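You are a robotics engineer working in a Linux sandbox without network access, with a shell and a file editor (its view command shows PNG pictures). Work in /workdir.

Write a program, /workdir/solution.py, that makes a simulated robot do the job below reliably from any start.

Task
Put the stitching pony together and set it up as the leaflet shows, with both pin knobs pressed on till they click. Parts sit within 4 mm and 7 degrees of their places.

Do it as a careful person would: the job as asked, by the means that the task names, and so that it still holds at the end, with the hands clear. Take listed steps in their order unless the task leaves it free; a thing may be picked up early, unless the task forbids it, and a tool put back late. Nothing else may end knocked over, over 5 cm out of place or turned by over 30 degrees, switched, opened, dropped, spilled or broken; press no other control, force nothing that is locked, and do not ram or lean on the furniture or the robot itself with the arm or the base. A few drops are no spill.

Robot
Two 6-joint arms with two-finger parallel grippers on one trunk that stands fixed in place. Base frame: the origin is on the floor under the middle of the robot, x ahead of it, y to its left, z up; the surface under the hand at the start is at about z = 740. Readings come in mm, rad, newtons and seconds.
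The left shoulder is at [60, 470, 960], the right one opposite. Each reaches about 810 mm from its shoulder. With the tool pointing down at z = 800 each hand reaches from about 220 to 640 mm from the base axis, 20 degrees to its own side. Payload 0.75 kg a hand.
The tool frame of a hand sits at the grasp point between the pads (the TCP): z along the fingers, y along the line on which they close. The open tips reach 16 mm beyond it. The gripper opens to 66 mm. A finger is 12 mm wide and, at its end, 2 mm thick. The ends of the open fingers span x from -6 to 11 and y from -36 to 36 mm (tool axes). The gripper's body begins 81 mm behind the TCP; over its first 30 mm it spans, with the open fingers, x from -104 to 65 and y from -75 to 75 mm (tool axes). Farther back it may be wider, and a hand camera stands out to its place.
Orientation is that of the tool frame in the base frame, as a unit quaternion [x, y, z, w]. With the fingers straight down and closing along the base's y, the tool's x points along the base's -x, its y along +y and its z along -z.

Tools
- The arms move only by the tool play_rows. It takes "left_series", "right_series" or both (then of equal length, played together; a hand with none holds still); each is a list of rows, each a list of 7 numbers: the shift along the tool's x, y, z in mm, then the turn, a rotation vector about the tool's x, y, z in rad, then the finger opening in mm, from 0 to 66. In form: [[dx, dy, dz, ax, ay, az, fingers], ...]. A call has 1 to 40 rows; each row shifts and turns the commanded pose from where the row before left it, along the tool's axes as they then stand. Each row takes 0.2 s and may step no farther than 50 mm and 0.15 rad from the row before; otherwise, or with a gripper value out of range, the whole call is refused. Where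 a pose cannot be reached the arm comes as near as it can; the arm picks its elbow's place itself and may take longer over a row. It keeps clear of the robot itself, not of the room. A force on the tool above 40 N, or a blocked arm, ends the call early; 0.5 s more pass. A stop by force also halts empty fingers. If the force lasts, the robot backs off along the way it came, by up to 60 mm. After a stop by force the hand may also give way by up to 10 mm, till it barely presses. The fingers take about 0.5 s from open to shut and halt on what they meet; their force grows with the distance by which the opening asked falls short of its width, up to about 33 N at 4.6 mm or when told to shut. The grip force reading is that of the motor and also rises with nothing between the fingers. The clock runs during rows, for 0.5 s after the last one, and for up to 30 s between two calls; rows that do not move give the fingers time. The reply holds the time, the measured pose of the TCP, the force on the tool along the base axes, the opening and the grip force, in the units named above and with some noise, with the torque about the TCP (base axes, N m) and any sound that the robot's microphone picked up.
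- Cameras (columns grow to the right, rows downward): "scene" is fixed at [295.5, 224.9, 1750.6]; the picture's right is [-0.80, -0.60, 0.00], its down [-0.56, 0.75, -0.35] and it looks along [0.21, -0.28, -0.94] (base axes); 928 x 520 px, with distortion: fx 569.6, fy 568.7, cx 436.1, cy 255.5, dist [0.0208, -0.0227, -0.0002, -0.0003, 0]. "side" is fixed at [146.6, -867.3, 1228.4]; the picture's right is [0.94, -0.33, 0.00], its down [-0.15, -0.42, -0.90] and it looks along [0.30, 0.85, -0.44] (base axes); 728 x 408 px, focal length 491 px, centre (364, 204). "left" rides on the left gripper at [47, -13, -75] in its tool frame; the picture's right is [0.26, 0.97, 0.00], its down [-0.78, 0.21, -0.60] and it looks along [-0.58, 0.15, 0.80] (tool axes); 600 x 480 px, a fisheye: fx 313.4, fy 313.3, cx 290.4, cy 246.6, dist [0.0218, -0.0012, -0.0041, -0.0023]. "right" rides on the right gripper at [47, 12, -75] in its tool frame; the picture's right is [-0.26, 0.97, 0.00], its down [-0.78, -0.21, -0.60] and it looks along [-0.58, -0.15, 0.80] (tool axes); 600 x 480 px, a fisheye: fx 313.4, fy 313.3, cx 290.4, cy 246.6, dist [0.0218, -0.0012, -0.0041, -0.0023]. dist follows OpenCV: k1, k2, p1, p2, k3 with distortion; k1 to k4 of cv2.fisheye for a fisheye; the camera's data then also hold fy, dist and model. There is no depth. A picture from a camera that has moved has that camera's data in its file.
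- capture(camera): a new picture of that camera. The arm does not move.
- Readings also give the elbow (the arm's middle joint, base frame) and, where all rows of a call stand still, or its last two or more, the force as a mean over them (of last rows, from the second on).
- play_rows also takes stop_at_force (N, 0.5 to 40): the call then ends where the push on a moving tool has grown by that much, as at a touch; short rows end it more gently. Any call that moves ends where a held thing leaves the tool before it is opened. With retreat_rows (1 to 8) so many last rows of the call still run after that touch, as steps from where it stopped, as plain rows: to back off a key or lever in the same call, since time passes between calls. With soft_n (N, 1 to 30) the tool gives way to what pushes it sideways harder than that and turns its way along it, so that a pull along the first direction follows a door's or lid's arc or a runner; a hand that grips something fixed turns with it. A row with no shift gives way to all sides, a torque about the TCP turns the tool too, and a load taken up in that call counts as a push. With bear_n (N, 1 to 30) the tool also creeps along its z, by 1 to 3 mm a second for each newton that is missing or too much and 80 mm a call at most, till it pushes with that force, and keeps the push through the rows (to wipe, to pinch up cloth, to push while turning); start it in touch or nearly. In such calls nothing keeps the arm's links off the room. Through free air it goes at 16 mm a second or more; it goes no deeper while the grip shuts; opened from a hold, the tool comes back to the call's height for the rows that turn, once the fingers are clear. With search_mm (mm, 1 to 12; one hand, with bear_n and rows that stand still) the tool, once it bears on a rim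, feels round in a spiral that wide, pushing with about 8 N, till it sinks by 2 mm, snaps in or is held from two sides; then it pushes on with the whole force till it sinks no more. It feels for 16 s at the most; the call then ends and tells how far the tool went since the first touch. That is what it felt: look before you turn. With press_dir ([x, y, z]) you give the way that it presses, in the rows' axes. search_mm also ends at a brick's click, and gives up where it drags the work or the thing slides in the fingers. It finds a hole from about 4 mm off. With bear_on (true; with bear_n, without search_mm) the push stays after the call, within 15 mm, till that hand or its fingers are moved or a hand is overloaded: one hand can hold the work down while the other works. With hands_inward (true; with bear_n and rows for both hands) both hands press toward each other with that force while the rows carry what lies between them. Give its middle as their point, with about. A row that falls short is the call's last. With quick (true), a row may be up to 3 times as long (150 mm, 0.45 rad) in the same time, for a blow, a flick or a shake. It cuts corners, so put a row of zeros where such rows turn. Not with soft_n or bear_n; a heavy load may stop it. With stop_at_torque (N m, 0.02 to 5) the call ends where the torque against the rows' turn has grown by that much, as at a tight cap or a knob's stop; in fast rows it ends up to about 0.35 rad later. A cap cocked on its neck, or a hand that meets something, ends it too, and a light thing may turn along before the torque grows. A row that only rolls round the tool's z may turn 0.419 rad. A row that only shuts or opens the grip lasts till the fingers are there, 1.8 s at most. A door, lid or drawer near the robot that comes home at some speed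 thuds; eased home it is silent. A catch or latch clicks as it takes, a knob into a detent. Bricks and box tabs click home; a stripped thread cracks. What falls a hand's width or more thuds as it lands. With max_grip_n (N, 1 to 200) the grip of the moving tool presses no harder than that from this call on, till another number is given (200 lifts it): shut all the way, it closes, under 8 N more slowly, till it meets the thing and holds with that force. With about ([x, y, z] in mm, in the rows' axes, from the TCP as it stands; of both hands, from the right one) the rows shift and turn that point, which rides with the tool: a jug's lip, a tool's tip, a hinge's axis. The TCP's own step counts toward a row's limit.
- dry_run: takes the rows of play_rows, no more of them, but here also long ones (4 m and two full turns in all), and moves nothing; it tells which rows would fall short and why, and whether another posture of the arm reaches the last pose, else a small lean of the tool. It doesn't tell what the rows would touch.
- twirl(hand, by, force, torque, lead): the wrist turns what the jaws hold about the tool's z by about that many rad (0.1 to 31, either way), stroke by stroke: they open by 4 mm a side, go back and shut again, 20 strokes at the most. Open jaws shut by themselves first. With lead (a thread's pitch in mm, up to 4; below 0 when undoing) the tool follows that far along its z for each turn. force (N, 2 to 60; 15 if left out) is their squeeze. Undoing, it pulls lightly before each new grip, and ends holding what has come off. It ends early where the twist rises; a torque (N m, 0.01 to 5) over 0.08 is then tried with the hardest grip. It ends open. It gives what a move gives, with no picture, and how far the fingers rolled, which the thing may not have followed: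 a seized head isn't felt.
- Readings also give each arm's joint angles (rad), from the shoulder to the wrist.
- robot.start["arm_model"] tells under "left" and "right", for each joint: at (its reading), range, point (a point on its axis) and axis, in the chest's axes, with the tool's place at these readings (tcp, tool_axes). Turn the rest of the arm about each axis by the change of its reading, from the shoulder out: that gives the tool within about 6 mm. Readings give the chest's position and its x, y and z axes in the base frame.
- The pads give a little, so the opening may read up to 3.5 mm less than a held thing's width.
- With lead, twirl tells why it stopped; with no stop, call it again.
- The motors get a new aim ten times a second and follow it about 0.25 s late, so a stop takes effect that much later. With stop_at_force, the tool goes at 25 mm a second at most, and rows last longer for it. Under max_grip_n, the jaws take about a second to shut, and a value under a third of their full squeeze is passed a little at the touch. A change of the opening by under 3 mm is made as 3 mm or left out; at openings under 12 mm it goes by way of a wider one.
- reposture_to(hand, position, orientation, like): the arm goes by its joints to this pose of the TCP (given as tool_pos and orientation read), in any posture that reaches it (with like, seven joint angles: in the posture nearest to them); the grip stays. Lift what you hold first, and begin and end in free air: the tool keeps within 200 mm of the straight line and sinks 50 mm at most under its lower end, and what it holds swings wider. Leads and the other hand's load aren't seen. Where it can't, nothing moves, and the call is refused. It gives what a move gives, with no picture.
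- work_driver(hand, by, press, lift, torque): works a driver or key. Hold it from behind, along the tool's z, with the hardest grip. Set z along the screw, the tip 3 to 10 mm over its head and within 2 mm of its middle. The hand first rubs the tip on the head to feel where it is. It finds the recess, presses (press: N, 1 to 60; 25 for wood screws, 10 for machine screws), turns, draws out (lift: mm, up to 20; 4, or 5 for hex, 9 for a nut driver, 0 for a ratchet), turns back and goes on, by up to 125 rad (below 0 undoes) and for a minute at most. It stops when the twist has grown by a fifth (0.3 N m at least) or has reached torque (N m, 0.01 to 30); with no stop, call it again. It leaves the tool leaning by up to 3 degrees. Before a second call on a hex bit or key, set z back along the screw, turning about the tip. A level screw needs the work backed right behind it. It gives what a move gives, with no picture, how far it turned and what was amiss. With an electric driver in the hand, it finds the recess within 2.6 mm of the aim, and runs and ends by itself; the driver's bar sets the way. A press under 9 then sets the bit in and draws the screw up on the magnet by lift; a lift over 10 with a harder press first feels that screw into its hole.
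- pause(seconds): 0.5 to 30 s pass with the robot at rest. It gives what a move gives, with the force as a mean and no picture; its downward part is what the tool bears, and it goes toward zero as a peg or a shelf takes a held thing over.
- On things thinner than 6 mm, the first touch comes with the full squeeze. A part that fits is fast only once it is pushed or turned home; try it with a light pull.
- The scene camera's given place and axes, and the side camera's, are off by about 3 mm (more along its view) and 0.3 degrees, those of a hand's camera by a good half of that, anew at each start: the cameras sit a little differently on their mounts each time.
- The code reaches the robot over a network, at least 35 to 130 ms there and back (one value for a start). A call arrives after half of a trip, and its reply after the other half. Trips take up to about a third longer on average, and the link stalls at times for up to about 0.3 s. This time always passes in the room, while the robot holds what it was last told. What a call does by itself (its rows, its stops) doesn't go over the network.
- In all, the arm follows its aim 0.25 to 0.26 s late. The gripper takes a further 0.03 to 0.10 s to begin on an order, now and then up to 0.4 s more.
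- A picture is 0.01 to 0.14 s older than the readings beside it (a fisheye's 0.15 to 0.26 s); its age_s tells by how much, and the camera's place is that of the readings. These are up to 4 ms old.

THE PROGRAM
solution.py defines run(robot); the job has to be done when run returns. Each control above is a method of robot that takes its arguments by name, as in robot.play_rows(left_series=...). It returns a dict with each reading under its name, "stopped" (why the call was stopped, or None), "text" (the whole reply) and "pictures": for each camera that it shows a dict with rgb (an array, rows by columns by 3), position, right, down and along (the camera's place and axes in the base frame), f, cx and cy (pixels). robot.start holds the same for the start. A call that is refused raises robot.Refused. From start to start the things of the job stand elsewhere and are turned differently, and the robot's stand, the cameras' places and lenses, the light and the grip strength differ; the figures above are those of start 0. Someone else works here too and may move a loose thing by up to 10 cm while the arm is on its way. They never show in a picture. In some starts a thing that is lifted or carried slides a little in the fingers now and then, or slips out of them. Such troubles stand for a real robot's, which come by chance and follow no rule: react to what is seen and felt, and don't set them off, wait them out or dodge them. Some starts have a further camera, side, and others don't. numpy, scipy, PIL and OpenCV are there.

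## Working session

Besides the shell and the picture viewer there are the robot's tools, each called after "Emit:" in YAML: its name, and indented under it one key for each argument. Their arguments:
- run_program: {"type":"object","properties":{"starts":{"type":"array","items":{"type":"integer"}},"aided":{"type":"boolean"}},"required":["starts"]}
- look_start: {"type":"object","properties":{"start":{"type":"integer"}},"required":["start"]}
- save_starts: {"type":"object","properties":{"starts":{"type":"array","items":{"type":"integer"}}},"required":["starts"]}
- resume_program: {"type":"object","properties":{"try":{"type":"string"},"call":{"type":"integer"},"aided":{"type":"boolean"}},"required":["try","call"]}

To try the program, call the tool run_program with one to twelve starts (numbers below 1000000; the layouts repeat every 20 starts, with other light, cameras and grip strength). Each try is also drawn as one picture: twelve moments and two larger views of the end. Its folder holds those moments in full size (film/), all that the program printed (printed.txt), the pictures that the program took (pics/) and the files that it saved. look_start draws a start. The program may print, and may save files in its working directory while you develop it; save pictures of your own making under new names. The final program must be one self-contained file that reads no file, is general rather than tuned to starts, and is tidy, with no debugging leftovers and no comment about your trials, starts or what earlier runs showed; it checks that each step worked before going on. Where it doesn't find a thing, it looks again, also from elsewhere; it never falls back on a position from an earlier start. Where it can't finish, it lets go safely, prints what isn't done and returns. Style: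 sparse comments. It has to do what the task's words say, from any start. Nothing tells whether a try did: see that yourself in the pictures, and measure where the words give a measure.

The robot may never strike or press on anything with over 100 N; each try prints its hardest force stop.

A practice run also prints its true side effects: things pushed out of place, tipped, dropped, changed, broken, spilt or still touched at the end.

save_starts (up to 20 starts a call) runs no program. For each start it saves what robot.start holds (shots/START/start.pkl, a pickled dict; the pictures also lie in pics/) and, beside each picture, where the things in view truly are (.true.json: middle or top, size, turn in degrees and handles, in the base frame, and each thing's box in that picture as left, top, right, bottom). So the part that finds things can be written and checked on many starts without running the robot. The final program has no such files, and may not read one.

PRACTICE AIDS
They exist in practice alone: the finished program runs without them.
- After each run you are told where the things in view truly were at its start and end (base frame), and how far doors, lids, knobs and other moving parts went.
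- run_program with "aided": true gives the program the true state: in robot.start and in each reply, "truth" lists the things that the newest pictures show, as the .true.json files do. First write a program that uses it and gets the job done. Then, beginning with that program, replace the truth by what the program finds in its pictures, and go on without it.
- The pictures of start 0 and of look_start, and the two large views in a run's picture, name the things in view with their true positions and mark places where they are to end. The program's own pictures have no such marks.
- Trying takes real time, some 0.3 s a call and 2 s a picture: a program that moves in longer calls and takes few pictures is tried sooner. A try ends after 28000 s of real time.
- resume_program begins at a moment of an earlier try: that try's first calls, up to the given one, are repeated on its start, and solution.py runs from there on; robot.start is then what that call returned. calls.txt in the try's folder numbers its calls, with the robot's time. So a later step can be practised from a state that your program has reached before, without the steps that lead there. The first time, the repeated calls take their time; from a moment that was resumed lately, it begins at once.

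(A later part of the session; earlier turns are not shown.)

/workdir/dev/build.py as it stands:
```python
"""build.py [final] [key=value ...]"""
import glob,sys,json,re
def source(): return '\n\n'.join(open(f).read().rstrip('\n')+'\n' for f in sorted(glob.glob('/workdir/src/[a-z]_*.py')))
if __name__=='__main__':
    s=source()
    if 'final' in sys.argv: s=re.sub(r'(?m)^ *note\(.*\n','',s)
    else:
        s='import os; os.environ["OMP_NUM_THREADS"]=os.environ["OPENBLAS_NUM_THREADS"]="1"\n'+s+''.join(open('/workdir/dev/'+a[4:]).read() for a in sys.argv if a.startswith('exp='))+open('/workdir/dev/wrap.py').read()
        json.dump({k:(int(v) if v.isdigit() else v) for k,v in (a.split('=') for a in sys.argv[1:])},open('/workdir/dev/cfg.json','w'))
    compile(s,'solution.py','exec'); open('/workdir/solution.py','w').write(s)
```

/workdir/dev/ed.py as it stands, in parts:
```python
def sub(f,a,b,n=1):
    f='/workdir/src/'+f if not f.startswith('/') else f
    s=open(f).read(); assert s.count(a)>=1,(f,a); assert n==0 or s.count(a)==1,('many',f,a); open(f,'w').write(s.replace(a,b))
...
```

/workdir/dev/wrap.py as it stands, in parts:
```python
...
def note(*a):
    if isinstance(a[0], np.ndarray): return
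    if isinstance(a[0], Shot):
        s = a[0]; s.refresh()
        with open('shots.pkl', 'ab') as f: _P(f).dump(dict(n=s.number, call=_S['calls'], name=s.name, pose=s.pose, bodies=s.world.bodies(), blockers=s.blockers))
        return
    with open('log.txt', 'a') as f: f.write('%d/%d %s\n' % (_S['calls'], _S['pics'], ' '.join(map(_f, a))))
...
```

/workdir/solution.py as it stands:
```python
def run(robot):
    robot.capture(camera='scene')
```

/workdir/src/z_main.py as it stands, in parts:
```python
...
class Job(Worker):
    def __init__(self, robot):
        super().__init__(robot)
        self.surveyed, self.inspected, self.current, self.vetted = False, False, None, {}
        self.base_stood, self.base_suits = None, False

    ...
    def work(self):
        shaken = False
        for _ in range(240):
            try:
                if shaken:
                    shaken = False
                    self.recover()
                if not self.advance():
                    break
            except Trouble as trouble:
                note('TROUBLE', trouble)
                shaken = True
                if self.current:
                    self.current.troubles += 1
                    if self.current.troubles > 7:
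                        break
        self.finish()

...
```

```bash
cd /workdir; cat src/h_arm.py; cat dev/wrap.py
```

```text
# ---------------------------------------------------------------- moving the arms

class Trouble(Exception):
    """A step did not go as planned."""


def softness(q):
    """How far gravity draws each joint from its aim, and how far friction lets it trail."""
    _, fore, tool = links(q)
    outward = np.stack([np.cos(q[..., 0]), np.sin(q[..., 0]), 0 * q[..., 0]], -1)
    elbow, arm, hand = ((v * outward).sum(-1) for v in (fore[..., :3, 3], fore[..., :3, 2], tool[..., :3, 2]))
    shoulder_load, elbow_load = .0012 * elbow + .195 * arm + .035 * hand, .195 * arm + .035 * hand
    roll_load = .2 * np.cross(tool[..., :3, 2], fore[..., :3, 2])[..., 2]
    pitch_load = .2 * (fore[..., :3, :3] @ spin(2, q[..., 3]) @ spin(1, q[..., 4]))[..., 2, 0] * -1
    none = 0 * elbow
    sag = np.stack([none, 48 * shoulder_load, 40 * elbow_load, 50 * roll_load, 27 * pitch_load + 1.5, none], -1)
    drag = np.stack([none + 2.2, 4 + 25 * np.abs(shoulder_load), 4 + 20 * np.abs(elbow_load), none + 3, none + 3.3, none + 2.8], -1)
    return sag / 1000, drag / 1000


class Arm:
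    def __init__(self, rig, hand):
        self.rig, self.hand, self.limb = rig, hand, rig.scene.limbs[hand]
        self.sign = np.array([-1, 1, 1, -1, 1, -1]) if hand == 'left' else np.ones(6)
        self.opening, self.told, self.aim, self.held, self.hold, self.goal = OPEN, OPEN, None, None, 0., None
        self.pushing, self.way, self.learnt = None, np.zeros(6), np.zeros((2, 6))

    @property
    def q(self):
        return self.limb.joints.q

    @property
    def tool(self):
        return self.limb.tool.pose

    def read(self, reply):
        """The angle readings are coarse; the tool's position reading sharpens them."""
        q = np.delete(reply[self.hand + '_joint angles'], 2) * self.sign
        T = pose(reply[self.hand + '_tool_pos'] - self.limb.origin,
                 Rotation.from_quat(reply[self.hand + '_orientation']).as_matrix())
        weight = np.repeat([1 / .05, 1 / .0008], 3)
        A = tool_jacobian(q) * weight[:, None]
        q = q + np.linalg.solve(A.T @ A + np.eye(6) / .0006 ** 2, A.T @ (between(links(q)[2], T) * weight))
        self.limb.read(q, reply[self.hand + '_gripper_width'])
        self.force = np.array(reply[self.hand + '_contact_force'])

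    def holds(self):
        return self.held and self.limb.width > self.hold * .6 - 1

    def lag(self, q, way):
        sag, drag = softness(q)
        return sag - way * drag + (1 - way) / 2 * self.learnt[0] + (1 + way) / 2 * self.learnt[1]

    def learn(self, moved, rate):
        miss = self.q - self.aim - self.lag(self.q, self.way)
        for row, side in zip(self.learnt, (self.way < -.9, self.way > .9)):
            row[:] = np.clip(row + rate * miss * (moved & side), -.01, .01)

    def synchronise(self):
        """Makes the commanded pose a known one again."""
        self.aim, self.way = self.q - self.lag(self.q, 0.), np.zeros(6)
        T = links(self.aim)[2]
        try:
            self.rig.take(self.rig.robot.reposture_to(
                hand=self.hand, position=(T[:3, 3] + self.limb.origin).tolist(),
                orientation=Rotation.from_matrix(T[:3, :3]).as_quat().tolist(),
                like=np.insert(self.aim * self.sign, 2, 0).tolist()))
        except self.rig.robot.Refused:
            pass

    def play(self, aims, still=0):
        """One row for each of the aims, or more where they lie far apart."""
        fine = [self.aim] * (1 + (self.opening != self.told))
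        self.told = self.opening
        for aim in aims:
            d = between(*links([fine[-1], aim])[2])
            fine += list(np.linspace(fine[-1], aim, int(max(norm(d[:3]) / 46, norm(d[3:]) / .14)) + 2)[1:])
        fine += fine[-1:] * still
        for first in range(0, len(fine) - 1, 40):
            Ts = links(fine[first:first + 41])[2]
            rows = [[*between(A, B).tolist(), float(self.opening)] for A, B in zip(Ts, Ts[1:])]
            reply = self.rig.take(self.rig.robot.play_rows(**{self.hand + '_series': rows}))
            self.aim, self.rig.stirred = fine[first:first + 41][-1], still < 2
            if reply['stopped'] or 'out of reach' in reply['text']:
                self.synchronise()
                raise Trouble(reply['stopped'] or 'the %s arm was held back' % self.hand)

    def grip(self, opening):
        self.opening = opening
        self.play([], 1)
        self.rig.stirred = False

    def follow(self, postures, still=0):
        """Passes through the postures, aiming beyond each by what gravity and friction will take."""
        ways = []
        for step in np.diff([self.q, *postures], axis=0):
            self.way = np.clip(self.way + step / .002, -1, 1)
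            ways.append(self.way)
        self.play(postures - self.lag(np.array(postures), np.array(ways)), still)

    def travel(self, corners, pace=1., still=2):
        """Along straight lines in joint space, easing in and out."""
        corners = np.array([self.q, *corners])
        fine = np.vstack([np.linspace(a, b, 30, endpoint=False) for a, b in zip(corners, corners[1:])] + [corners[-1]])
        Ts = links(fine)[2]
        turn = np.arccos(np.clip(((Ts[1:, :3, :3] * Ts[:-1, :3, :3]).sum((1, 2)) - 1) / 2, -1, 1))
        effort = np.max([norm(np.diff(Ts[:, :3, 3], axis=0)) / 42, turn / .13, np.abs(np.diff(fine, axis=0)).max(1) / .2], 0)
        way = np.r_[0, np.cumsum(effort + 1e-9)] / pace
        count = int(np.ceil(way[-1] + 1.6))
        speed = np.minimum(np.minimum(np.arange(1, count + 1), np.arange(count, 0, -1) - .4) / 1.8, 1)
        marks = np.cumsum(speed) / speed.sum() * way[-1]
        self.follow(np.array([np.interp(marks, way, column) for column in fine.T]).T, still)
        self.learn(np.abs(corners[-1] - corners[-2]) > .03, .3)
        note('travel', self.hand, 'miss', (self.q - corners[-1]) * 1000)

    def posture(self, T):
        """The joints for a tool pose, by way of what the pictures have told about the arm as it stands."""
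        return self.limb.posture(T @ inv(self.limb.tool.T))

    def glide(self, T, stride=8., still=0):
        """Moves the tool along a straight line."""
        d = between(self.tool, T)
        count = int(max(norm(d[:3]), 150 * norm(d[3:])) / stride) + 1
        postures = np.array([self.posture(blend(self.tool, T, (k + 1) / count)) for k in range(count)])
        if slack(postures).min() < -.06 or np.abs(np.diff([self.q, *postures], axis=0)).max() > .5:
            raise Trouble('the %s arm does not reach' % self.hand)
        self.follow(postures, still)

    def press(self, T, point, force):
        """Leans with a force on what a point of the tool touches when the tool is at T."""
        q, f = self.posture(T), T[:3, :3].T @ force
        torque = tool_jacobian(q).T @ np.r_[f, np.cross(point, f)]
        self.way = np.clip(torque / 500, -1, 1)
        self.play(np.linspace(self.aim, q - self.lag(q, self.way) + COMPLIANCE * torque, 4)[1:], 1)

    def feel(self, way):
        """Feels round for the hole on whose rim the held part bears."""
        ahead = between(*links([self.q, self.posture(shifted(self.tool, 5 * way))])[2])[:3]
        self.rig.take(self.rig.robot.play_rows(**{self.hand + '_series': [[0.] * 6 + [float(self.opening)]] * 4},
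                                               bear_n=2, search_mm=4, press_dir=unit(ahead).tolist()))
        self.synchronise()
        if not self.holds():
            raise Trouble('the part has slipped out')

    def miss(self, T, point):
        """How far a point of the tool is from where it would be at T."""
        return apply(self.tool, point) - apply(T, point)

    def settle(self, T, point=TIP, within=.6, axis=None, tries=6):
        """Edges the tool to T until a point of it is there; along the axis, less care is needed."""
        for k in range(tries + 1):
            miss = self.miss(T, point)
            if axis is not None:
                miss = miss - .6 * axis * (axis @ miss)
            note('  settle', k, self.miss(T, point), angle(inv(T) @ self.tool) / DEG, (self.q - self.posture(T)) * 1000)
            if k == tries or norm(miss) < within + .06 * k and angle(inv(T) @ self.tool) < 1.2 * DEG:
                return norm(miss)
            q = self.posture(T)
            gap = q - self.q
            move = np.abs(gap) > np.where(gap * self.way > 0, .0005, [.0008, .0008, .001, .004, .002, .008])
            self.way = np.where(move, np.sign(gap), self.way)
            self.play([np.where(move, q - self.lag(q, self.way), self.aim)])
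            self.learn(move, .6)


class Rig:
    """The robot, with the estimate of the scene that its readings and pictures feed."""

    def __init__(self, robot):
        self.robot, start = robot, robot.start
        chest = np.round(start['chest position'])
        self.scene = Scene({hand: chest + start['arm_model'][hand]['point'][1] for hand in HANDS})
        self.arms = {hand: Arm(self, hand) for hand in HANDS}
        self.fixed_cameras = [name for name in start['pictures'] if name not in HANDS]
        self.clicked, self.stirred = False, False
        self.take(start)

    def take(self, reply):
        for arm in self.arms.values():
            arm.read(reply)
        return self.listen(reply)

    def listen(self, reply):
        self.clicked |= bool(re.search('heard:.*(snap|click)', reply.get('text') or ''))
        return reply

    def shoot(self, name):
        if self.stirred:
            self.stirred = False
            self.take(self.robot.pause(seconds=.5))
        return Shot(self.scene, name, self.listen(self.robot.capture(camera=name))['pictures'][name])

    def other(self, arm):
        return self.arms[HANDS[arm.hand == HANDS[0]]]
# ---- dev wrapper
import pickle as _pk, time as _time, json as _json, os as _os, traceback as _tb
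np.set_printoptions(suppress=True, precision=2, linewidth=220, floatmode='fixed')
_S = dict(calls=0, pics=0, t=0.)
def _f(x):
    if isinstance(x, (float, np.floating)): return '%.2f' % x
    if isinstance(x, np.ndarray): return '[' + ' '.join('%.1f' % v for v in x.ravel()) + ']'
    if isinstance(x, (tuple, list)): return '(' + ' '.join(map(_f, x)) + ')'
    return str(x).replace('\n', '|')
_KINDS = {k: v for k, v in globals().items() if isinstance(v, Kind)}
_FIX = {**_KINDS, **{k + '.shape': v.shape for k, v in _KINDS.items()}, 'PALM': PALM, 'UNK': UNKNOWN, 'UL': UPPER_LINK, 'FL': FORE_LINK, 'F1': FINGER_SHADOWS[1], 'F2': FINGER_SHADOWS[-1]}
_FIX.update({'class.' + k: v for k, v in list(globals().items()) if isinstance(v, type) and v.__module__ == Kind.__module__})
class _P(_pk.Pickler):
    ids = {id(v): k for k, v in _FIX.items()}
    def persistent_id(self, o): return 'robot' if isinstance(o, _Robot) else self.ids.get(id(o))
class _U(_pk.Unpickler):
    def persistent_load(self, k): return _S.get('robot') if k == 'robot' else _FIX[k]
def note(*a):
    if isinstance(a[0], np.ndarray): return
    if isinstance(a[0], Shot):
        s = a[0]; s.refresh()
        with open('shots.pkl', 'ab') as f: _P(f).dump(dict(n=s.number, call=_S['calls'], name=s.name, pose=s.pose, bodies=s.world.bodies(), blockers=s.blockers))
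        return
    with open('log.txt', 'a') as f: f.write('%d/%d %s\n' % (_S['calls'], _S['pics'], ' '.join(map(_f, a))))
class _Robot:
    def __init__(self, r): self.r, self.start, self.Refused = r, r.start, r.Refused
    def __getattr__(self, name):
        def call(**k):
            _S['calls'] += 1
            out = getattr(self.r, name)(**k)
            if name == 'capture':
                _S['pics'] += 1
                if 'heard' in (out.get('text') or ''): note('  TEXT capture', out['text'][-200:])
                if _S['pics'] == 1: note('  KEYS', list(out), out.get('text'))
                p = dict(out['pictures'][k['camera']]); ok, buf = cv2.imencode('.png', p.pop('rgb'), [cv2.IMWRITE_PNG_COMPRESSION, 1])
                _os.makedirs('my', exist_ok=True); _pk.dump((p, buf), open('my/%d.pkl' % _S['pics'], 'wb'))
            else:
                _S['t'] = out.get('t', _S['t'])
                odd = [l for l in out['text'].split('\n') if not l.startswith(('t:', 'left_', 'right_', 'chest', 'left joints', 'right joints', 'stopped'))]
                if odd or out['stopped']: note('  TEXT', out['stopped'], odd)
            return out
        return call
_shoot = Rig.shoot
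def _shoot2(self, name):
    s = _shoot(self, name); s.number = _S['pics']; return s
Rig.shoot = _shoot2
_advance = Job.advance
def _advance2(self):
    if not any(a.held for a in self.arms.values()):
        with open('snap%d.pkl' % _S['calls'], 'wb') as f: _P(f).dump((self, {k: _S[k] for k in ('calls', 'pics')}))
    note('== advance', 'cpu', _time.process_time(), 't', _S['t'])
    if _S['calls'] > _CFG.get('calls', 3000): return False
    if _CFG.get('seats') is not None and sum(t.seat is not None for t in self.scene.parts) >= _CFG['seats']: return False
    return _advance(self)
Job.advance = _advance2
_run = run
def run(robot):
    global _CFG, Job
    cv2.setNumThreads(1)
    _CFG = _json.load(open('/workdir/dev/cfg.json'))
    _S['robot'] = robot = _Robot(robot)
    if _CFG.get('resume'):
        job, st = _U(open(_CFG['resume'], 'rb')).load(); _S.update(st)
        [(a.__dict__.setdefault('pushing', None), a.__dict__.setdefault('told', a.opening)) for a in job.arms.values()]; [s.__dict__.update({k: v for k, v in n.__dict__.items() if k not in s.__dict__ or k in ('force', 'out', 'T', 'lean')}) for s, n in zip(job.seats, [x for st in leaflet_steps(None) for x in st])]
        job.take(robot.start); Job = lambda r: job
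    import builtins; builtins.print = lambda *a: note('PRINT', *a)
    try: _run(robot)
    except Exception: note('CRASH', _tb.format_exc()[-1500:])
    note('== end', 'cpu', _time.process_time(), 't', _S['t'])
```

```bash
cd /workdir/dev; cat ed.py; cat > e73.py <<'EOF'
from ed import *
sub('z_main','self.surveyed, self.inspected, self.current, self.vetted = False, False, None, {}','self.surveyed, self.inspected, self.current, self.vetted = False, False, self.seats[0], {}')
sub('z_main','''            except Trouble as trouble:
                note('TROUBLE', trouble)
                shaken = True
                if self.current:
                    self.current.troubles += 1
                    if self.current.troubles > 7:
                        break
''','''            except (Trouble, self.robot.Refused) as trouble:
                note('TROUBLE', trouble)
                shaken = True
                self.current.troubles += 1
                if self.current.troubles > 7:
                    print('Giving up:', trouble)
                    break
''')
sub('z_main','''        except Trouble as trouble:
            print('Could not''','''        except (Trouble, self.robot.Refused) as trouble:
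            print('Could not''')
EOF
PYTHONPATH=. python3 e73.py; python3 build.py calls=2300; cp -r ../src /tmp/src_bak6
```

```text
def sub(f,a,b,n=1):
    f='/workdir/src/'+f if not f.startswith('/') else f
    s=open(f).read(); assert s.count(a)>=1,(f,a); assert n==0 or s.count(a)==1,('many',f,a); open(f,'w').write(s.replace(a,b))
def cut(f,a,b,new):
    f='/workdir/src/'+f
    s=open(f).read(); i=s.index(a); j=s.index(b,i+1) if b else len(s); open(f,'w').write(s[:i]+new+s[j:])
Traceback (most recent call last):
  File "/workdir/dev/e73.py", line 2, in <module>
    sub('z_main','self.surveyed, self.inspected, self.current, self.vetted = False, False, None, {}','self.surveyed, self.inspected, self.current, self.vetted = False, False, self.seats[0], {}')
    ~~~^^^^^^^^^^^^^^^^^^^^^^^^^^^^^^^^^^^^^^^^^^^^^^^^^^^^^^^^^^^^^^^^^^^^^^^^^^^^^^^^^^^^^^^^^^^^^^^^^^^^^^^^^^^^^^^^^^^^^^^^^^^^^^^^^^^^^^^^^^^^^^^^^^^^^^^^^^^^^^^^^^^^^^^^^^^^^^^^^^^^^^^^^^^
  File "/workdir/dev/ed.py", line 3, in sub
    s=open(f).read(); assert s.count(a)>=1,(f,a); assert n==0 or s.count(a)==1,('many',f,a); open(f,'w').write(s.replace(a,b))
      ~~~~^^^
FileNotFoundError: [Errno 2] No such file or directory: '/workdir/src/z_main'
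```

```bash
cd /workdir/dev; sed -i "s/'z_main'/'z_main.py'/" e73.py; PYTHONPATH=. python3 e73.py; python3 build.py calls=2300; rm -rf /tmp/src_bak6; cp -r ../src /tmp/src_bak6; wc -l ../solution.py; df -h /workdir | tail -1; free -g
```

```text
3082 ../solution.py
/dev/vda        252G   12G   70G  15% /
               total        used        free      shared  buff/cache   available
Mem:               3           0           3           0           0           3
Swap:              0           0           0
```

Emit:
run_program:
  starts: [58,44,45,46,47,51,53,54]

```text
start 58: the program ran to its end; ended at 1903 s after 1398 calls; force stops 0; side effects: none; picture: runs/034_start58/film.png
truly, at the start (base frame, mm): stitching pony base middle [485.0, 5.0, 761.0], turned -90.0 degrees; spacer block middle [302.0, 229.0, 781.0], turned 65.0 degrees; pony jaw middle [581.0, 142.0, 762.0], turned 38.0 degrees; leather jaw cover middle [481.0, -187.0, 751.0], turned -90.0 degrees; pony jaw middle [482.0, 268.0, 766.0], turned 118.0 degrees; leather jaw cover middle [672.0, -286.0, 751.0], turned 130.0 degrees; draw bar middle [315.0, -159.0, 747.0], turned -83.0 degrees; leather washer middle [397.0, -92.0, 757.0], turned -1.0 degrees; wedge middle [382.0, -166.0, 768.0], turned 175.0 degrees; reel pin middle [323.0, 145.0, 785.0], turned -89.0 degrees; thread reel middle [524.0, -253.0, 764.0], turned 116.0 degrees; reel pin middle [324.0, 99.0, 785.0], turned -89.0 degrees; thread reel middle [392.0, 6.0, 764.0], turned 98.0 degrees; needle case middle [603.0, -148.0, 771.0], turned 68.0 degrees; beeswax block middle [592.0, -22.0, 752.0], turned 0.0 degrees; pin knob middle [607.0, -68.0, 749.0], turned 66.0 degrees
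truly, at the end (base frame, mm): stitching pony base middle [486.0, 5.0, 761.0], turned -90.0 degrees; spacer block middle [486.0, 5.0, 811.0], turned -90.0 degrees; pony jaw middle [485.0, -13.0, 838.0], turned -90.0 degrees; leather jaw cover middle [485.0, -5.0, 913.0], turned 90.0 degrees; pony jaw middle [486.0, 23.0, 838.0], turned 90.0 degrees; leather jaw cover middle [486.0, 14.0, 913.0], turned -90.0 degrees; draw bar middle [486.0, 4.0, 817.0], turned -92.0 degrees; leather washer middle [487.0, 44.0, 817.0], turned 90.0 degrees; wedge middle [487.0, 59.0, 822.0], turned -90.0 degrees; thread reel middle [458.0, 132.0, 788.0], turned 171.0 degrees; thread reel middle [514.0, 134.0, 788.0], turned -15.0 degrees; needle case middle [513.0, -121.0, 780.0], turned 85.0 degrees; beeswax block middle [460.0, -121.0, 769.0], turned -90.0 degrees; pin knob middle [514.0, 133.0, 825.0], turned -87.0 degrees; pin knob middle [458.0, 133.0, 825.0], turned -155.0 degrees; green mailer left front ear middle [301.0, -539.0, 741.0], turned to -0.0 degrees (shut 90.0, open 0.0)
truly, parts that move: green mailer left front ear turns from 90 (shut) to 0 (open) degrees: -0 at the start, -0 to -0 on the way, -0 at the end

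start 44: the program ran to its end; ended at 1966 s after 1461 calls; force stops 0; side effects: none; picture: runs/034_start44/film.png
truly, at the start (base frame, mm): stitching pony base middle [514.0, 79.0, 761.0], turned -90.0 degrees; spacer block middle [555.0, 367.0, 781.0], turned -112.0 degrees; pony jaw middle [364.0, 334.0, 754.0], turned 58.0 degrees; leather jaw cover middle [520.0, -235.0, 751.0], turned 39.0 degrees; pony jaw middle [608.0, 311.0, 831.0], turned -90.0 degrees; leather jaw cover middle [604.0, -114.0, 751.0], turned -84.0 degrees; draw bar middle [370.0, -80.0, 747.0], turned -79.0 degrees; leather washer middle [505.0, -138.0, 757.0], turned -150.0 degrees; wedge middle [302.0, 132.0, 768.0], turned 146.0 degrees; reel pin middle [362.0, 206.0, 785.0], turned -88.0 degrees; thread reel middle [667.0, -188.0, 764.0], turned -91.0 degrees; reel pin middle [364.0, 160.0, 785.0], turned -88.0 degrees; thread reel middle [597.0, -214.0, 764.0], turned 128.0 degrees; needle case middle [426.0, 185.0, 771.0], turned -162.0 degrees; beeswax block middle [724.0, -178.0, 752.0], turned 130.0 degrees; pin knob middle [300.0, -31.0, 749.0], turned -28.0 degrees
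truly, at the end (base frame, mm): stitching pony base middle [515.0, 79.0, 761.0], turned -90.0 degrees; spacer block middle [515.0, 79.0, 811.0], turned -90.0 degrees; pony jaw middle [515.0, 97.0, 838.0], turned 90.0 degrees; leather jaw cover middle [515.0, 88.0, 913.0], turned -90.0 degrees; pony jaw middle [514.0, 61.0, 838.0], turned -90.0 degrees; leather jaw cover middle [515.0, 69.0, 913.0], turned -90.0 degrees; draw bar middle [515.0, 77.0, 817.0], turned -92.0 degrees; leather washer middle [516.0, 117.0, 817.0], turned 90.0 degrees; wedge middle [516.0, 132.0, 822.0], turned -90.0 degrees; reel pin middle [543.0, 207.0, 787.0], turned 88.0 degrees; thread reel middle [487.0, 207.0, 788.0], turned -102.0 degrees; reel pin middle [487.0, 207.0, 787.0], turned 89.0 degrees; thread reel middle [543.0, 206.0, 788.0], turned 143.0 degrees; needle case middle [541.0, -47.0, 780.0], turned -126.0 degrees; beeswax block middle [488.0, -47.0, 769.0], turned 91.0 degrees; pin knob middle [543.0, 207.0, 825.0], turned 134.0 degrees
truly, parts that move: green mailer left front ear turns from 90 (shut) to 0 (open) degrees: -0 at the start, -0 to -0 on the way, -0 at the end

start 45: the program ran to its end; ended at 1961 s after 1389 calls; force stops 0; side effects: none; picture: runs/034_start45/film.png
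truly, at the start (base frame, mm): stitching pony base middle [485.0, 5.0, 761.0], turned -90.0 degrees; spacer block middle [599.0, 155.0, 781.0], turned 168.0 degrees; pony jaw middle [625.0, 310.0, 754.0], turned -128.0 degrees; leather jaw cover middle [648.0, -361.0, 751.0], turned 24.0 degrees; pony jaw middle [417.0, 322.0, 749.0], turned -2.0 degrees; leather jaw cover middle [370.0, -228.0, 751.0], turned 70.0 degrees; draw bar middle [282.0, -112.0, 747.0], turned 96.0 degrees; leather washer middle [389.0, -45.0, 757.0], turned 166.0 degrees; wedge middle [270.0, 240.0, 768.0], turned -23.0 degrees; reel pin middle [320.0, 164.0, 785.0], turned -82.0 degrees; thread reel middle [486.0, -264.0, 764.0], turned 33.0 degrees; reel pin middle [326.0, 119.0, 785.0], turned -82.0 degrees; thread reel middle [622.0, -83.0, 764.0], turned -170.0 degrees; needle case middle [499.0, 197.0, 771.0], turned 90.0 degrees; beeswax block middle [549.0, -271.0, 752.0], turned -171.0 degrees; pin knob middle [601.0, 44.0, 749.0], turned 40.0 degrees
truly, at the end (base frame, mm): stitching pony base middle [486.0, 4.0, 761.0], turned -90.0 degrees; spacer block middle [486.0, 5.0, 811.0], turned 90.0 degrees; pony jaw middle [486.0, -14.0, 838.0], turned -90.0 degrees; leather jaw cover middle [486.0, -6.0, 913.0], turned 90.0 degrees; pony jaw middle [486.0, 22.0, 838.0], turned 90.0 degrees; leather jaw cover middle [487.0, 14.0, 913.0], turned 90.0 degrees; draw bar middle [486.0, 4.0, 817.0], turned -90.0 degrees; leather washer middle [486.0, 44.0, 817.0], turned 91.0 degrees; wedge middle [486.0, 59.0, 822.0], turned 91.0 degrees; reel pin middle [514.0, 132.0, 787.0], turned 101.0 degrees; thread reel middle [458.0, 132.0, 788.0], turned 114.0 degrees; reel pin middle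 [458.0, 132.0, 787.0], turned 169.0 degrees; thread reel middle [514.0, 131.0, 788.0], turned -167.0 degrees; needle case middle [513.0, -121.0, 780.0], turned 142.0 degrees; beeswax block middle [461.0, -121.0, 769.0], turned 90.0 degrees; pin knob middle [458.0, 132.0, 825.0], turned 155.0 degrees
truly, parts that move: green mailer left front ear turns from 90 (shut) to 0 (open) degrees: -0 at the start, -0 to -0 on the way, -0 at the end

start 46: the program ran to its end; ended at 1801 s after 1349 calls; force stops 0; side effects: none; picture: runs/034_start46/film.png
truly, at the start (base frame, mm): stitching pony base middle [535.0, 155.0, 761.0], turned -90.0 degrees; spacer block middle [643.0, 286.0, 781.0], turned -45.0 degrees; pony jaw middle [475.0, 441.0, 766.0], turned 85.0 degrees; leather jaw cover middle [583.0, -228.0, 751.0], turned 20.0 degrees; pony jaw middle [307.0, 349.0, 754.0], turned 98.0 degrees; leather jaw cover middle [628.0, -32.0, 751.0], turned -140.0 degrees; draw bar middle [324.0, -67.0, 747.0], turned 75.0 degrees; leather washer middle [659.0, 114.0, 757.0], turned -125.0 degrees; wedge middle [363.0, 449.0, 768.0], turned -44.0 degrees; reel pin middle [380.0, 312.0, 785.0], turned -90.0 degrees; thread reel middle [649.0, -208.0, 764.0], turned 157.0 degrees; reel pin middle [380.0, 266.0, 785.0], turned -90.0 degrees; thread reel middle [662.0, 196.0, 764.0], turned -106.0 degrees; needle case middle [423.0, 221.0, 771.0], turned -145.0 degrees; beeswax block middle [471.0, -39.0, 752.0], turned 114.0 degrees; pin knob middle [419.0, -115.0, 749.0], turned 165.0 degrees
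truly, at the end (base frame, mm): stitching pony base middle [536.0, 155.0, 761.0], turned -90.0 degrees; spacer block middle [536.0, 155.0, 811.0], turned -90.0 degrees; pony jaw middle [536.0, 173.0, 838.0], turned 90.0 degrees; leather jaw cover middle [536.0, 164.0, 913.0], turned 90.0 degrees; pony jaw middle [535.0, 137.0, 838.0], turned -90.0 degrees; leather jaw cover middle [535.0, 144.0, 913.0], turned 90.0 degrees; draw bar middle [536.0, 154.0, 817.0], turned -91.0 degrees; leather washer middle [537.0, 193.0, 817.0], turned -90.0 degrees; wedge middle [537.0, 208.0, 822.0], turned -91.0 degrees; thread reel middle [507.0, 283.0, 788.0], turned -47.0 degrees; thread reel middle [565.0, 282.0, 788.0], turned -115.0 degrees; needle case middle [562.0, 29.0, 780.0], turned -67.0 degrees; beeswax block middle [509.0, 29.0, 769.0], turned 90.0 degrees; pin knob middle [564.0, 283.0, 825.0], turned 156.0 degrees; pin knob middle [508.0, 283.0, 825.0], turned -15.0 degrees; green mailer front wall middle [350.0, -500.0, 741.0], turned to 0.0 degrees (shut 90.0, open 0.0)
truly, parts that move: green mailer front wall turns from 90 (shut) to 0 (open) degrees: 0 at the start, 0 to 0 on the way, 0 at the end

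start 47: the program ran to its end; ended at 1879 s after 1375 calls; force stops 0; side effects: none; picture: runs/034_start47/film.png
truly, at the start (base frame, mm): stitching pony base middle [485.0, -95.0, 761.0], turned -90.0 degrees; spacer block middle [631.0, 185.0, 781.0], turned -38.0 degrees; pony jaw middle [624.0, -44.0, 771.0], turned 176.0 degrees; leather jaw cover middle [347.0, -297.0, 751.0], turned 48.0 degrees; pony jaw middle [517.0, 223.0, 754.0], turned 124.0 degrees; leather jaw cover middle [317.0, -419.0, 751.0], turned -40.0 degrees; draw bar middle [267.0, -258.0, 747.0], turned 99.0 degrees; leather washer middle [365.0, 54.0, 757.0], turned 117.0 degrees; wedge middle [357.0, -97.0, 768.0], turned -85.0 degrees; reel pin middle [294.0, 66.0, 785.0], turned -92.0 degrees; thread reel middle [612.0, -443.0, 764.0], turned -175.0 degrees; reel pin middle [292.0, 20.0, 785.0], turned -92.0 degrees; thread reel middle [477.0, -385.0, 764.0], turned 174.0 degrees; needle case middle [294.0, 164.0, 771.0], turned -128.0 degrees; beeswax block middle [354.0, -167.0, 752.0], turned 102.0 degrees; pin knob middle [608.0, -88.0, 749.0], turned -133.0 degrees
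truly, at the end (base frame, mm): stitching pony base middle [486.0, -94.0, 761.0], turned -90.0 degrees; spacer block middle [486.0, -94.0, 811.0], turned -90.0 degrees; pony jaw middle [486.0, -112.0, 838.0], turned -90.0 degrees; leather jaw cover middle [485.0, -104.0, 913.0], turned -90.0 degrees; pony jaw middle [485.0, -76.0, 838.0], turned 90.0 degrees; leather jaw cover middle [485.0, -85.0, 913.0], turned -90.0 degrees; draw bar middle [485.0, -95.0, 817.0], turned -90.0 degrees; leather washer middle [486.0, -56.0, 817.0], turned -90.0 degrees; wedge middle [485.0, -41.0, 822.0], turned -89.0 degrees; thread reel middle [457.0, 34.0, 788.0], turned -93.0 degrees; thread reel middle [513.0, 33.0, 788.0], turned -36.0 degrees; needle case middle [513.0, -220.0, 780.0], turned -96.0 degrees; beeswax block middle [460.0, -220.0, 769.0], turned -89.0 degrees; pin knob middle [457.0, 34.0, 825.0], turned -24.0 degrees; pin knob middle [513.0, 33.0, 825.0], turned -118.0 degrees; green mailer left front ear middle [301.0, -639.0, 741.0], turned to -0.0 degrees (shut 90.0, open 0.0)
truly, parts that move: green mailer left front ear turns from 90 (shut) to 0 (open) degrees: -0 at the start, -0 to -0 on the way, -0 at the end

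start 51: the program ran to its end; ended at 1755 s after 1255 calls; force stops 0; side effects: none; picture: runs/034_start51/film.png
truly, at the start (base frame, mm): stitching pony base middle [476.0, 23.0, 761.0], turned -85.0 degrees; spacer block middle [328.0, 271.0, 781.0], turned -88.0 degrees; pony jaw middle [581.0, 419.0, 753.0], turned -50.0 degrees; leather jaw cover middle [599.0, -56.0, 751.0], turned -100.0 degrees; pony jaw middle [360.0, 314.0, 749.0], turned 6.0 degrees; leather jaw cover middle [435.0, -197.0, 751.0], turned -35.0 degrees; draw bar middle [345.0, -210.0, 747.0], turned -105.0 degrees; leather washer middle [420.0, -263.0, 757.0], turned -93.0 degrees; wedge middle [279.0, 251.0, 768.0], turned 97.0 degrees; reel pin middle [335.0, 157.0, 785.0], turned -99.0 degrees; thread reel middle [702.0, -263.0, 764.0], turned 121.0 degrees; reel pin middle [327.0, 112.0, 785.0], turned -99.0 degrees; thread reel middle [575.0, -202.0, 764.0], turned -148.0 degrees; needle case middle [306.0, -64.0, 771.0], turned 89.0 degrees; beeswax block middle [601.0, 91.0, 752.0], turned -23.0 degrees; pin knob middle [475.0, -255.0, 749.0], turned -100.0 degrees
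truly, at the end (base frame, mm): stitching pony base middle [477.0, 22.0, 761.0], turned -85.0 degrees; spacer block middle [477.0, 22.0, 811.0], turned -85.0 degrees; pony jaw middle [476.0, 39.0, 838.0], turned 95.0 degrees; leather jaw cover middle [479.0, 12.0, 913.0], turned -85.0 degrees; pony jaw middle [479.0, 4.0, 838.0], turned -85.0 degrees; leather jaw cover middle [476.0, 31.0, 913.0], turned 95.0 degrees; draw bar middle [477.0, 21.0, 817.0], turned -85.0 degrees; leather washer middle [473.0, 60.0, 817.0], turned 94.0 degrees; wedge middle [472.0, 75.0, 822.0], turned 95.0 degrees; thread reel middle [440.0, 148.0, 788.0], turned 112.0 degrees; thread reel middle [494.0, 152.0, 788.0], turned -88.0 degrees; needle case middle [514.0, -102.0, 780.0], turned -35.0 degrees; beeswax block middle [461.0, -107.0, 769.0], turned 95.0 degrees; pin knob middle [439.0, 147.0, 825.0], turned -12.0 degrees; pin knob middle [495.0, 152.0, 825.0], turned -117.0 degrees; green mailer left front ear middle [301.0, -539.0, 741.0], turned to -0.0 degrees (shut 90.0, open 0.0)
truly, parts that move: green mailer left front ear turns from 90 (shut) to 0 (open) degrees: -0 at the start, -0 to -0 on the way, -0 at the end

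start 53: the program ran to its end; ended at 1856 s after 1296 calls; force stops 0; side effects: none; picture: runs/034_start53/film.png
truly, at the start (base frame, mm): stitching pony base middle [485.0, 205.0, 761.0], turned -90.0 degrees; spacer block middle [336.0, 433.0, 781.0], turned -141.0 degrees; pony jaw middle [354.0, 531.0, 754.0], turned 36.0 degrees; leather jaw cover middle [609.0, 98.0, 751.0], turned -86.0 degrees; pony jaw middle [680.0, 149.0, 800.0], turned 169.0 degrees; leather jaw cover middle [605.0, -128.0, 751.0], turned 39.0 degrees; draw bar middle [336.0, -31.0, 747.0], turned 44.0 degrees; leather washer middle [594.0, -42.0, 757.0], turned 121.0 degrees; wedge middle [386.0, 304.0, 768.0], turned -81.0 degrees; reel pin middle [308.0, 329.0, 785.0], turned -92.0 degrees; thread reel middle [482.0, -102.0, 764.0], turned -77.0 degrees; reel pin middle [307.0, 283.0, 785.0], turned -92.0 degrees; thread reel middle [592.0, 296.0, 764.0], turned 83.0 degrees; needle case middle [570.0, 151.0, 771.0], turned -10.0 degrees; beeswax block middle [481.0, -39.0, 752.0], turned -60.0 degrees; pin knob middle [550.0, -174.0, 749.0], turned 43.0 degrees
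truly, at the end (base frame, mm): stitching pony base middle [486.0, 205.0, 761.0], turned -90.0 degrees; spacer block middle [486.0, 205.0, 811.0], turned 90.0 degrees; pony jaw middle [486.0, 187.0, 838.0], turned -90.0 degrees; leather jaw cover middle [486.0, 195.0, 913.0], turned 90.0 degrees; pony jaw middle [486.0, 223.0, 838.0], turned 90.0 degrees; leather jaw cover middle [486.0, 215.0, 913.0], turned -90.0 degrees; draw bar middle [486.0, 203.0, 817.0], turned -92.0 degrees; leather washer middle [487.0, 243.0, 817.0], turned 90.0 degrees; wedge middle [487.0, 258.0, 822.0], turned -90.0 degrees; thread reel middle [459.0, 334.0, 788.0], turned -87.0 degrees; thread reel middle [514.0, 332.0, 788.0], turned -175.0 degrees; needle case middle [512.0, 79.0, 780.0], turned 126.0 degrees; beeswax block middle [459.0, 80.0, 769.0], turned -90.0 degrees; pin knob middle [515.0, 332.0, 825.0], turned -179.0 degrees; pin knob middle [459.0, 333.0, 825.0], turned -19.0 degrees; green mailer right front ear middle [301.0, -561.0, 741.0], turned to -0.0 degrees (shut 90.0, open 0.0)
truly, parts that move: green mailer right front ear turns from 90 (shut) to 0 (open) degrees: -0 at the start, -0 to -0 on the way, -0 at the end

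start 54: the program ran to its end; ended at 1851 s after 1424 calls; force stops 0; side effects: none; picture: runs/034_start54/film.png
truly, at the start (base frame, mm): stitching pony base middle [534.0, 66.0, 761.0], turned -91.0 degrees; spacer block middle [390.0, 369.0, 762.0], turned -96.0 degrees; pony jaw middle [447.0, 392.0, 774.0], turned 15.0 degrees; leather jaw cover middle [414.0, -138.0, 751.0], turned 32.0 degrees; pony jaw middle [343.0, 282.0, 754.0], turned 105.0 degrees; leather jaw cover middle [299.0, -151.0, 751.0], turned -154.0 degrees; draw bar middle [353.0, -151.0, 747.0], turned -92.0 degrees; leather washer middle [681.0, -142.0, 757.0], turned 106.0 degrees; wedge middle [500.0, -211.0, 768.0], turned 77.0 degrees; reel pin middle [388.0, 184.0, 785.0], turned -76.0 degrees; thread reel middle [622.0, -298.0, 764.0], turned -172.0 degrees; reel pin middle [399.0, 139.0, 785.0], turned -76.0 degrees; thread reel middle [559.0, -153.0, 764.0], turned -54.0 degrees; needle case middle [317.0, 70.0, 771.0], turned -4.0 degrees; beeswax block middle [424.0, -66.0, 752.0], turned -59.0 degrees; pin knob middle [632.0, 79.0, 749.0], turned -128.0 degrees
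truly, at the end (base frame, mm): stitching pony base middle [533.0, 65.0, 761.0], turned -91.0 degrees; spacer block middle [533.0, 65.0, 811.0], turned 89.0 degrees; pony jaw middle [534.0, 82.0, 838.0], turned 89.0 degrees; leather jaw cover middle [534.0, 74.0, 913.0], turned -92.0 degrees; pony jaw middle [533.0, 47.0, 838.0], turned -91.0 degrees; leather jaw cover middle [533.0, 54.0, 913.0], turned 89.0 degrees; draw bar middle [533.0, 63.0, 817.0], turned -93.0 degrees; leather washer middle [535.0, 102.0, 817.0], turned 89.0 degrees; wedge middle [536.0, 117.0, 822.0], turned -91.0 degrees; thread reel middle [508.0, 193.0, 788.0], turned 121.0 degrees; reel pin middle [508.0, 193.0, 787.0], turned -1.0 degrees; thread reel middle [564.0, 192.0, 788.0], turned -164.0 degrees; needle case middle [557.0, -62.0, 780.0], turned 10.0 degrees; beeswax block middle [505.0, -60.0, 769.0], turned -92.0 degrees; pin knob middle [508.0, 193.0, 825.0], turned 163.0 degrees; pin knob middle [564.0, 192.0, 825.0], turned 160.0 degrees
truly, parts that move: green mailer left front ear turns from 90 (shut) to 0 (open) degrees: -0 at the start, -0 to -0 on the way, -0 at the end
```

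```bash
cd /workdir; for d in runs/034_* runs/032_*; do echo "== $d: snaps $(grep -c 'heard.*snap' $d/log.txt) thuds $(grep -c 'thud' $d/log.txt) $(grep -E 'PRINT|CRASH|== end' $d/log.txt | tr '\n' ' ')"; grep -E 'TROUBLE|MEND|MISSING|FOUND|NUDGE |DRAG |SHUFFLE|STAGE' $d/log.txt | cut -c1-150; done
```

```text
== runs/034_start44: snaps 2 thuds 0 1461/434 PRINT The stitching pony is set up. 1461/434 == end cpu 161.70 t 1965.90 
34/16   SHUFFLE knob 12.07
613/188 MEND draw bar 21.22 0.63 1.63
== runs/034_start45: snaps 2 thuds 0 1389/409 PRINT The stitching pony is set up. 1389/409 == end cpu 162.08 t 1960.50 
34/16 STAGE knob (left left) 12.44 [385.4 149.9 740.0]
303/99 MISSING draw bar (0.09 0.16)
318/106 FOUND draw bar True 0.86 [310.4 -196.7 747.0] [0.0 -0.0 1.0]
633/183 MEND wedge 4.27 1.45 6.43
665/189 MEND wedge 3.95 1.06 4.46
695/195 MEND wedge 3.87 1.47 5.04
707/196 TROUBLE no way to push the washer home
1019/286 MISSING needle case (nan 0.27)
== runs/034_start46: snaps 2 thuds 0 1349/403 PRINT The stitching pony is set up. 1349/403 == end cpu 158.05 t 1800.80 
34/16 STAGE washer (left left) 13.38 [390.5 -82.0 740.0]
64/27 STAGE knob (left left) 14.93 [417.8 23.2 740.0]
590/181 MEND draw bar 14.65 4.09 3.98
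768/226 MEND wedge 1.53 0.17 4.80
== runs/034_start47: snaps 2 thuds 0 1375/421 PRINT The stitching pony is set up. 1375/421 == end cpu 164.07 t 1878.70 
34/16   SHUFFLE jaw False
69/27 STAGE knob (right left) 11.78 [367.7 -12.0 740.0]
685/211 FOUND washer True 0.80 [310.8 203.0 745.9] [-1.0 0.0 0.0]
== runs/034_start51: snaps 2 thuds 0 1255/389 PRINT The stitching pony is set up. 1255/389 == end cpu 142.29 t 1755.20 
34/16 STAGE beeswax (left right) 10.65 [289.0 -130.3 740.0]
181/63 MISSING blue reel (0.30 nan)
317/109 FOUND cover True 0.92 [498.3 -211.5 751.3] [-0.0 -0.0 1.0]
== runs/034_start53: snaps 2 thuds 0 1296/394 PRINT The stitching pony is set up. 1296/394 == end cpu 152.11 t 1855.60 
34/16 STAGE cover (left left) 10.69 [363.4 110.9 740.0]
65/27 STAGE needle case (left left) 9.69 [315.6 50.7 740.0]
489/162 MEND draw bar 70.51 1.22 2.47
638/196 MEND washer 14.03 0.35 2.19
== runs/034_start54: snaps 2 thuds 0 1424/422 PRINT The stitching pony is set up. 1424/422 == end cpu 156.68 t 1850.50 
34/16 STAGE jaw (left left) 9.53 [541.0 448.0 747.9]
66/27 STAGE knob (left left) 12.82 [361.6 -6.7 740.0]
544/170 MEND draw bar 46.70 1.38 1.63
== runs/034_start58: snaps 2 thuds 0 1398/413 PRINT The stitching pony is set up. 1398/413 == end cpu 161.73 t 1903.10 
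34/16   SHUFFLE beeswax False
48/20 TROUBLE missed the beeswax
52/22   SHUFFLE beeswax False
89/33 STAGE knob (right left) 12.63 [271.2 -57.3 740.0]
732/213 MISSING blue reel (nan 0.04)
747/220 FOUND blue reel True 0.79 [407.3 -48.0 764.5] [0.0 -0.0 1.0]
854/251 MEND wedge 2.13 1.72 3.60
== runs/032_start30: snaps 2 thuds 0 1468/451 PRINT The stitching pony is set up. 1468/451 == end cpu 174.55 t 2123.10 
34/16 DRAG [-36.0 0.0 0.0] 0.00 [0.1 1.3 0.8 1.2 1.1 0.7 3.2 0.7 0.3 0.3 0.0 0.1 0.8 0.8 0.0 2.0]
65/26 NUDGE jaw left [767.0 347.4 753.9] [6.1 66.4 -0.0] [0.5 -0.2 -0.8] 767.71 8.28 [794.6 388.8 753.9] 22.68
77/31 NUDGE jaw left [797.2 387.3 753.7] [4.7 35.3 -0.0] [0.4 -0.1 -0.9] 769.83 0.65 [812.4 404.7 753.7] 14.28
89/36 NUDGE jaw left [815.1 403.5 753.9] [-23.2 61.8 0.0] [0.7 -0.0 -0.7] 771.80 -3.76 [813.5 432.0 753.9] 36.72
376/132 FOUND cover True 0.90 [553.1 -221.0 751.3] [-0.0 0.0 1.0]
1004/306 TROUBLE the right arm does not reach
== runs/032_start35: snaps 2 thuds 0 1209/358 PRINT The stitching pony is set up. 1209/358 == end cpu 113.61 t 1540.50 
== runs/032_start36: snaps 2 thuds 0 1416/424 PRINT The stitching pony is set up. 1416/424 == end cpu 165.28 t 1871.00 
533/170 MEND draw bar 23.10 1.02 2.21
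632/198 MEND washer 15.30 0.27 1.89
== runs/032_start37: snaps 2 thuds 0 1582/484 PRINT The stitching pony is set up. 1582/484 == end cpu 199.10 t 2301.80 
34/16 DRAG [0.0 0.0 0.0] -8.00 [0.1 1.4 3.8 1.4 2.4 7.1 3.6 0.9 0.3 0.0 0.1 0.0 0.8 0.8 0.5 1.8]
60/25 STAGE jaw (left left) 9.80 [553.4 484.0 747.9]
96/36 STAGE blue reel (right left) 9.14 [423.5 47.5 740.0]
133/48   SHUFFLE cover False
566/186 MISSING wedge (0.00 0.00)
580/193 FOUND draw bar True 0.78 [399.4 -59.8 754.8] [0.1 1.0 0.0]
590/198 FOUND wedge True 0.76 [467.7 -114.4 767.8] [-0.0 -0.0 -1.0]
705/229 MEND draw bar 45.24 0.85 1.70
== runs/032_start38: snaps 2 thuds 1 2333/764 PRINT Not done: needle case, beeswax 2333/764 == end cpu 548.50 t 3723.90 
34/16   SHUFFLE beeswax False
71/27 STAGE knob (right left) 11.98 [352.2 -68.9 740.0]
399/134 MISSING rack (0.15 0.17)
410/139 FOUND rack True 0.78 [463.4 319.7 752.0] [-0.0 0.0 1.0]
450/158 FOUND cover False 0.14 [484.6 -0.5 875.6] [0.0 -0.0 1.0]
483/169 MISSING jaw (0.00 nan)
488/171 MISSING jaw (0.00 nan)
532/192 FOUND jaw False 0.33 [466.3 45.2 862.2] [-0.2 0.1 1.0]
570/211 FOUND jaw True 0.48 [464.6 108.1 842.4] [-0.1 -0.0 1.0]
636/235 MEND jaw 9.85 3.58 0.89
659/241 MEND jaw 10.35 3.62 0.34
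681/245 MISSING jaw (nan 0.21)
695/252 FOUND jaw True 0.58 [512.8 57.8 785.6] [-0.0 1.0 -0.0]
711/256 TROUBLE missed the jaw
723/263 MISSING blue reel (nan 0.00)
727/264 TROUBLE stopped in row 17 (left hand): the force on the tool passed its limit at 43 N (the readings are from after the stop); the commanded po
731/266 MISSING base (0.00 0.24)
741/271 FOUND base True 0.60 [370.8 59.1 761.6] [0.0 0.0 1.0]
751/276 FOUND jaw True 0.76 [363.1 -67.9 777.3] [1.0 0.1 0.1]
996/342 TROUBLE the jaw does not go in
1011/347 MISSING pin tray (0.02 0.00)
1022/352 FOUND pin tray True 0.76 [254.9 53.1 752.0] [0.0 -0.0 1.0]
1065/368 MISSING washer (0.00 0.00)
1080/375 FOUND washer True 0.87 [338.9 -125.2 745.9] [-1.0 0.0 -0.0]
1080/375 STAGE draw bar (right right) 21.36 [546.4 39.6 740.0]
1085/378 STAGE wedge (right right) 16.22 [572.9 -219.6 740.0]
1101/387 FOUND wedge True 0.85 [363.9 -205.0 748.6] [1.0 -0.0 -0.0]
1101/387 STAGE wedge (right left) 19.49 [309.7 148.6 748.8]
1134/398 STAGE washer (right right left) 34.31 [543.4 -37.8 745.9]
1271/442 FOUND jaw True 0.75 [372.8 0.1 846.6] [-0.1 0.0 1.0]
1397/485 FOUND cover True 0.86 [590.3 46.9 749.0] [-1.0 0.0 0.0]
1399/487   SHUFFLE cover False
1630/554 FOUND washer True 0.87 [618.8 -76.6 745.9] [-1.0 0.0 0.0]
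1630/554   SHUFFLE washer False
2073/685 FOUND blue reel True 0.63 [311.5 -49.0 764.5] [-0.0 -0.0 1.0]
2234/735 FOUND knob True 0.74 [330.9 -73.2 749.0] [0.0 0.0 1.0]
== runs/032_start39: snaps 2 thuds 0 1209/362 PRINT The stitching pony is set up. 1209/362 == end cpu 139.77 t 1581.90 
== runs/032_start40: snaps 2 thuds 0 1462/447 PRINT The stitching pony is set up. 1462/447 == end cpu 156.40 t 1978.50 
36/17 TROUBLE no clear way for the left arm
41/19 MISSING blue reel (0.21 nan)
221/78 MISSING gold reel (0.30 nan)
335/113 TROUBLE the jaw does not go in
== runs/032_start42: snaps 2 thuds 0 1272/392 PRINT The stitching pony is set up. 1272/392 == end cpu 136.90 t 1740.20 
105/39 TROUBLE stopped in row 4 (left hand): the held thing left the tool; the commanded pose is now the measured one
119/46 FOUND jaw True 0.86 [692.1 342.5 753.9] [1.0 0.0 0.0]
459/152 TROUBLE stopped in row 4 (right hand): the held thing left the tool; the commanded pose is now the measured one
473/159 FOUND draw bar True 0.85 [365.0 -137.8 747.0] [0.0 0.0 -1.0]
```

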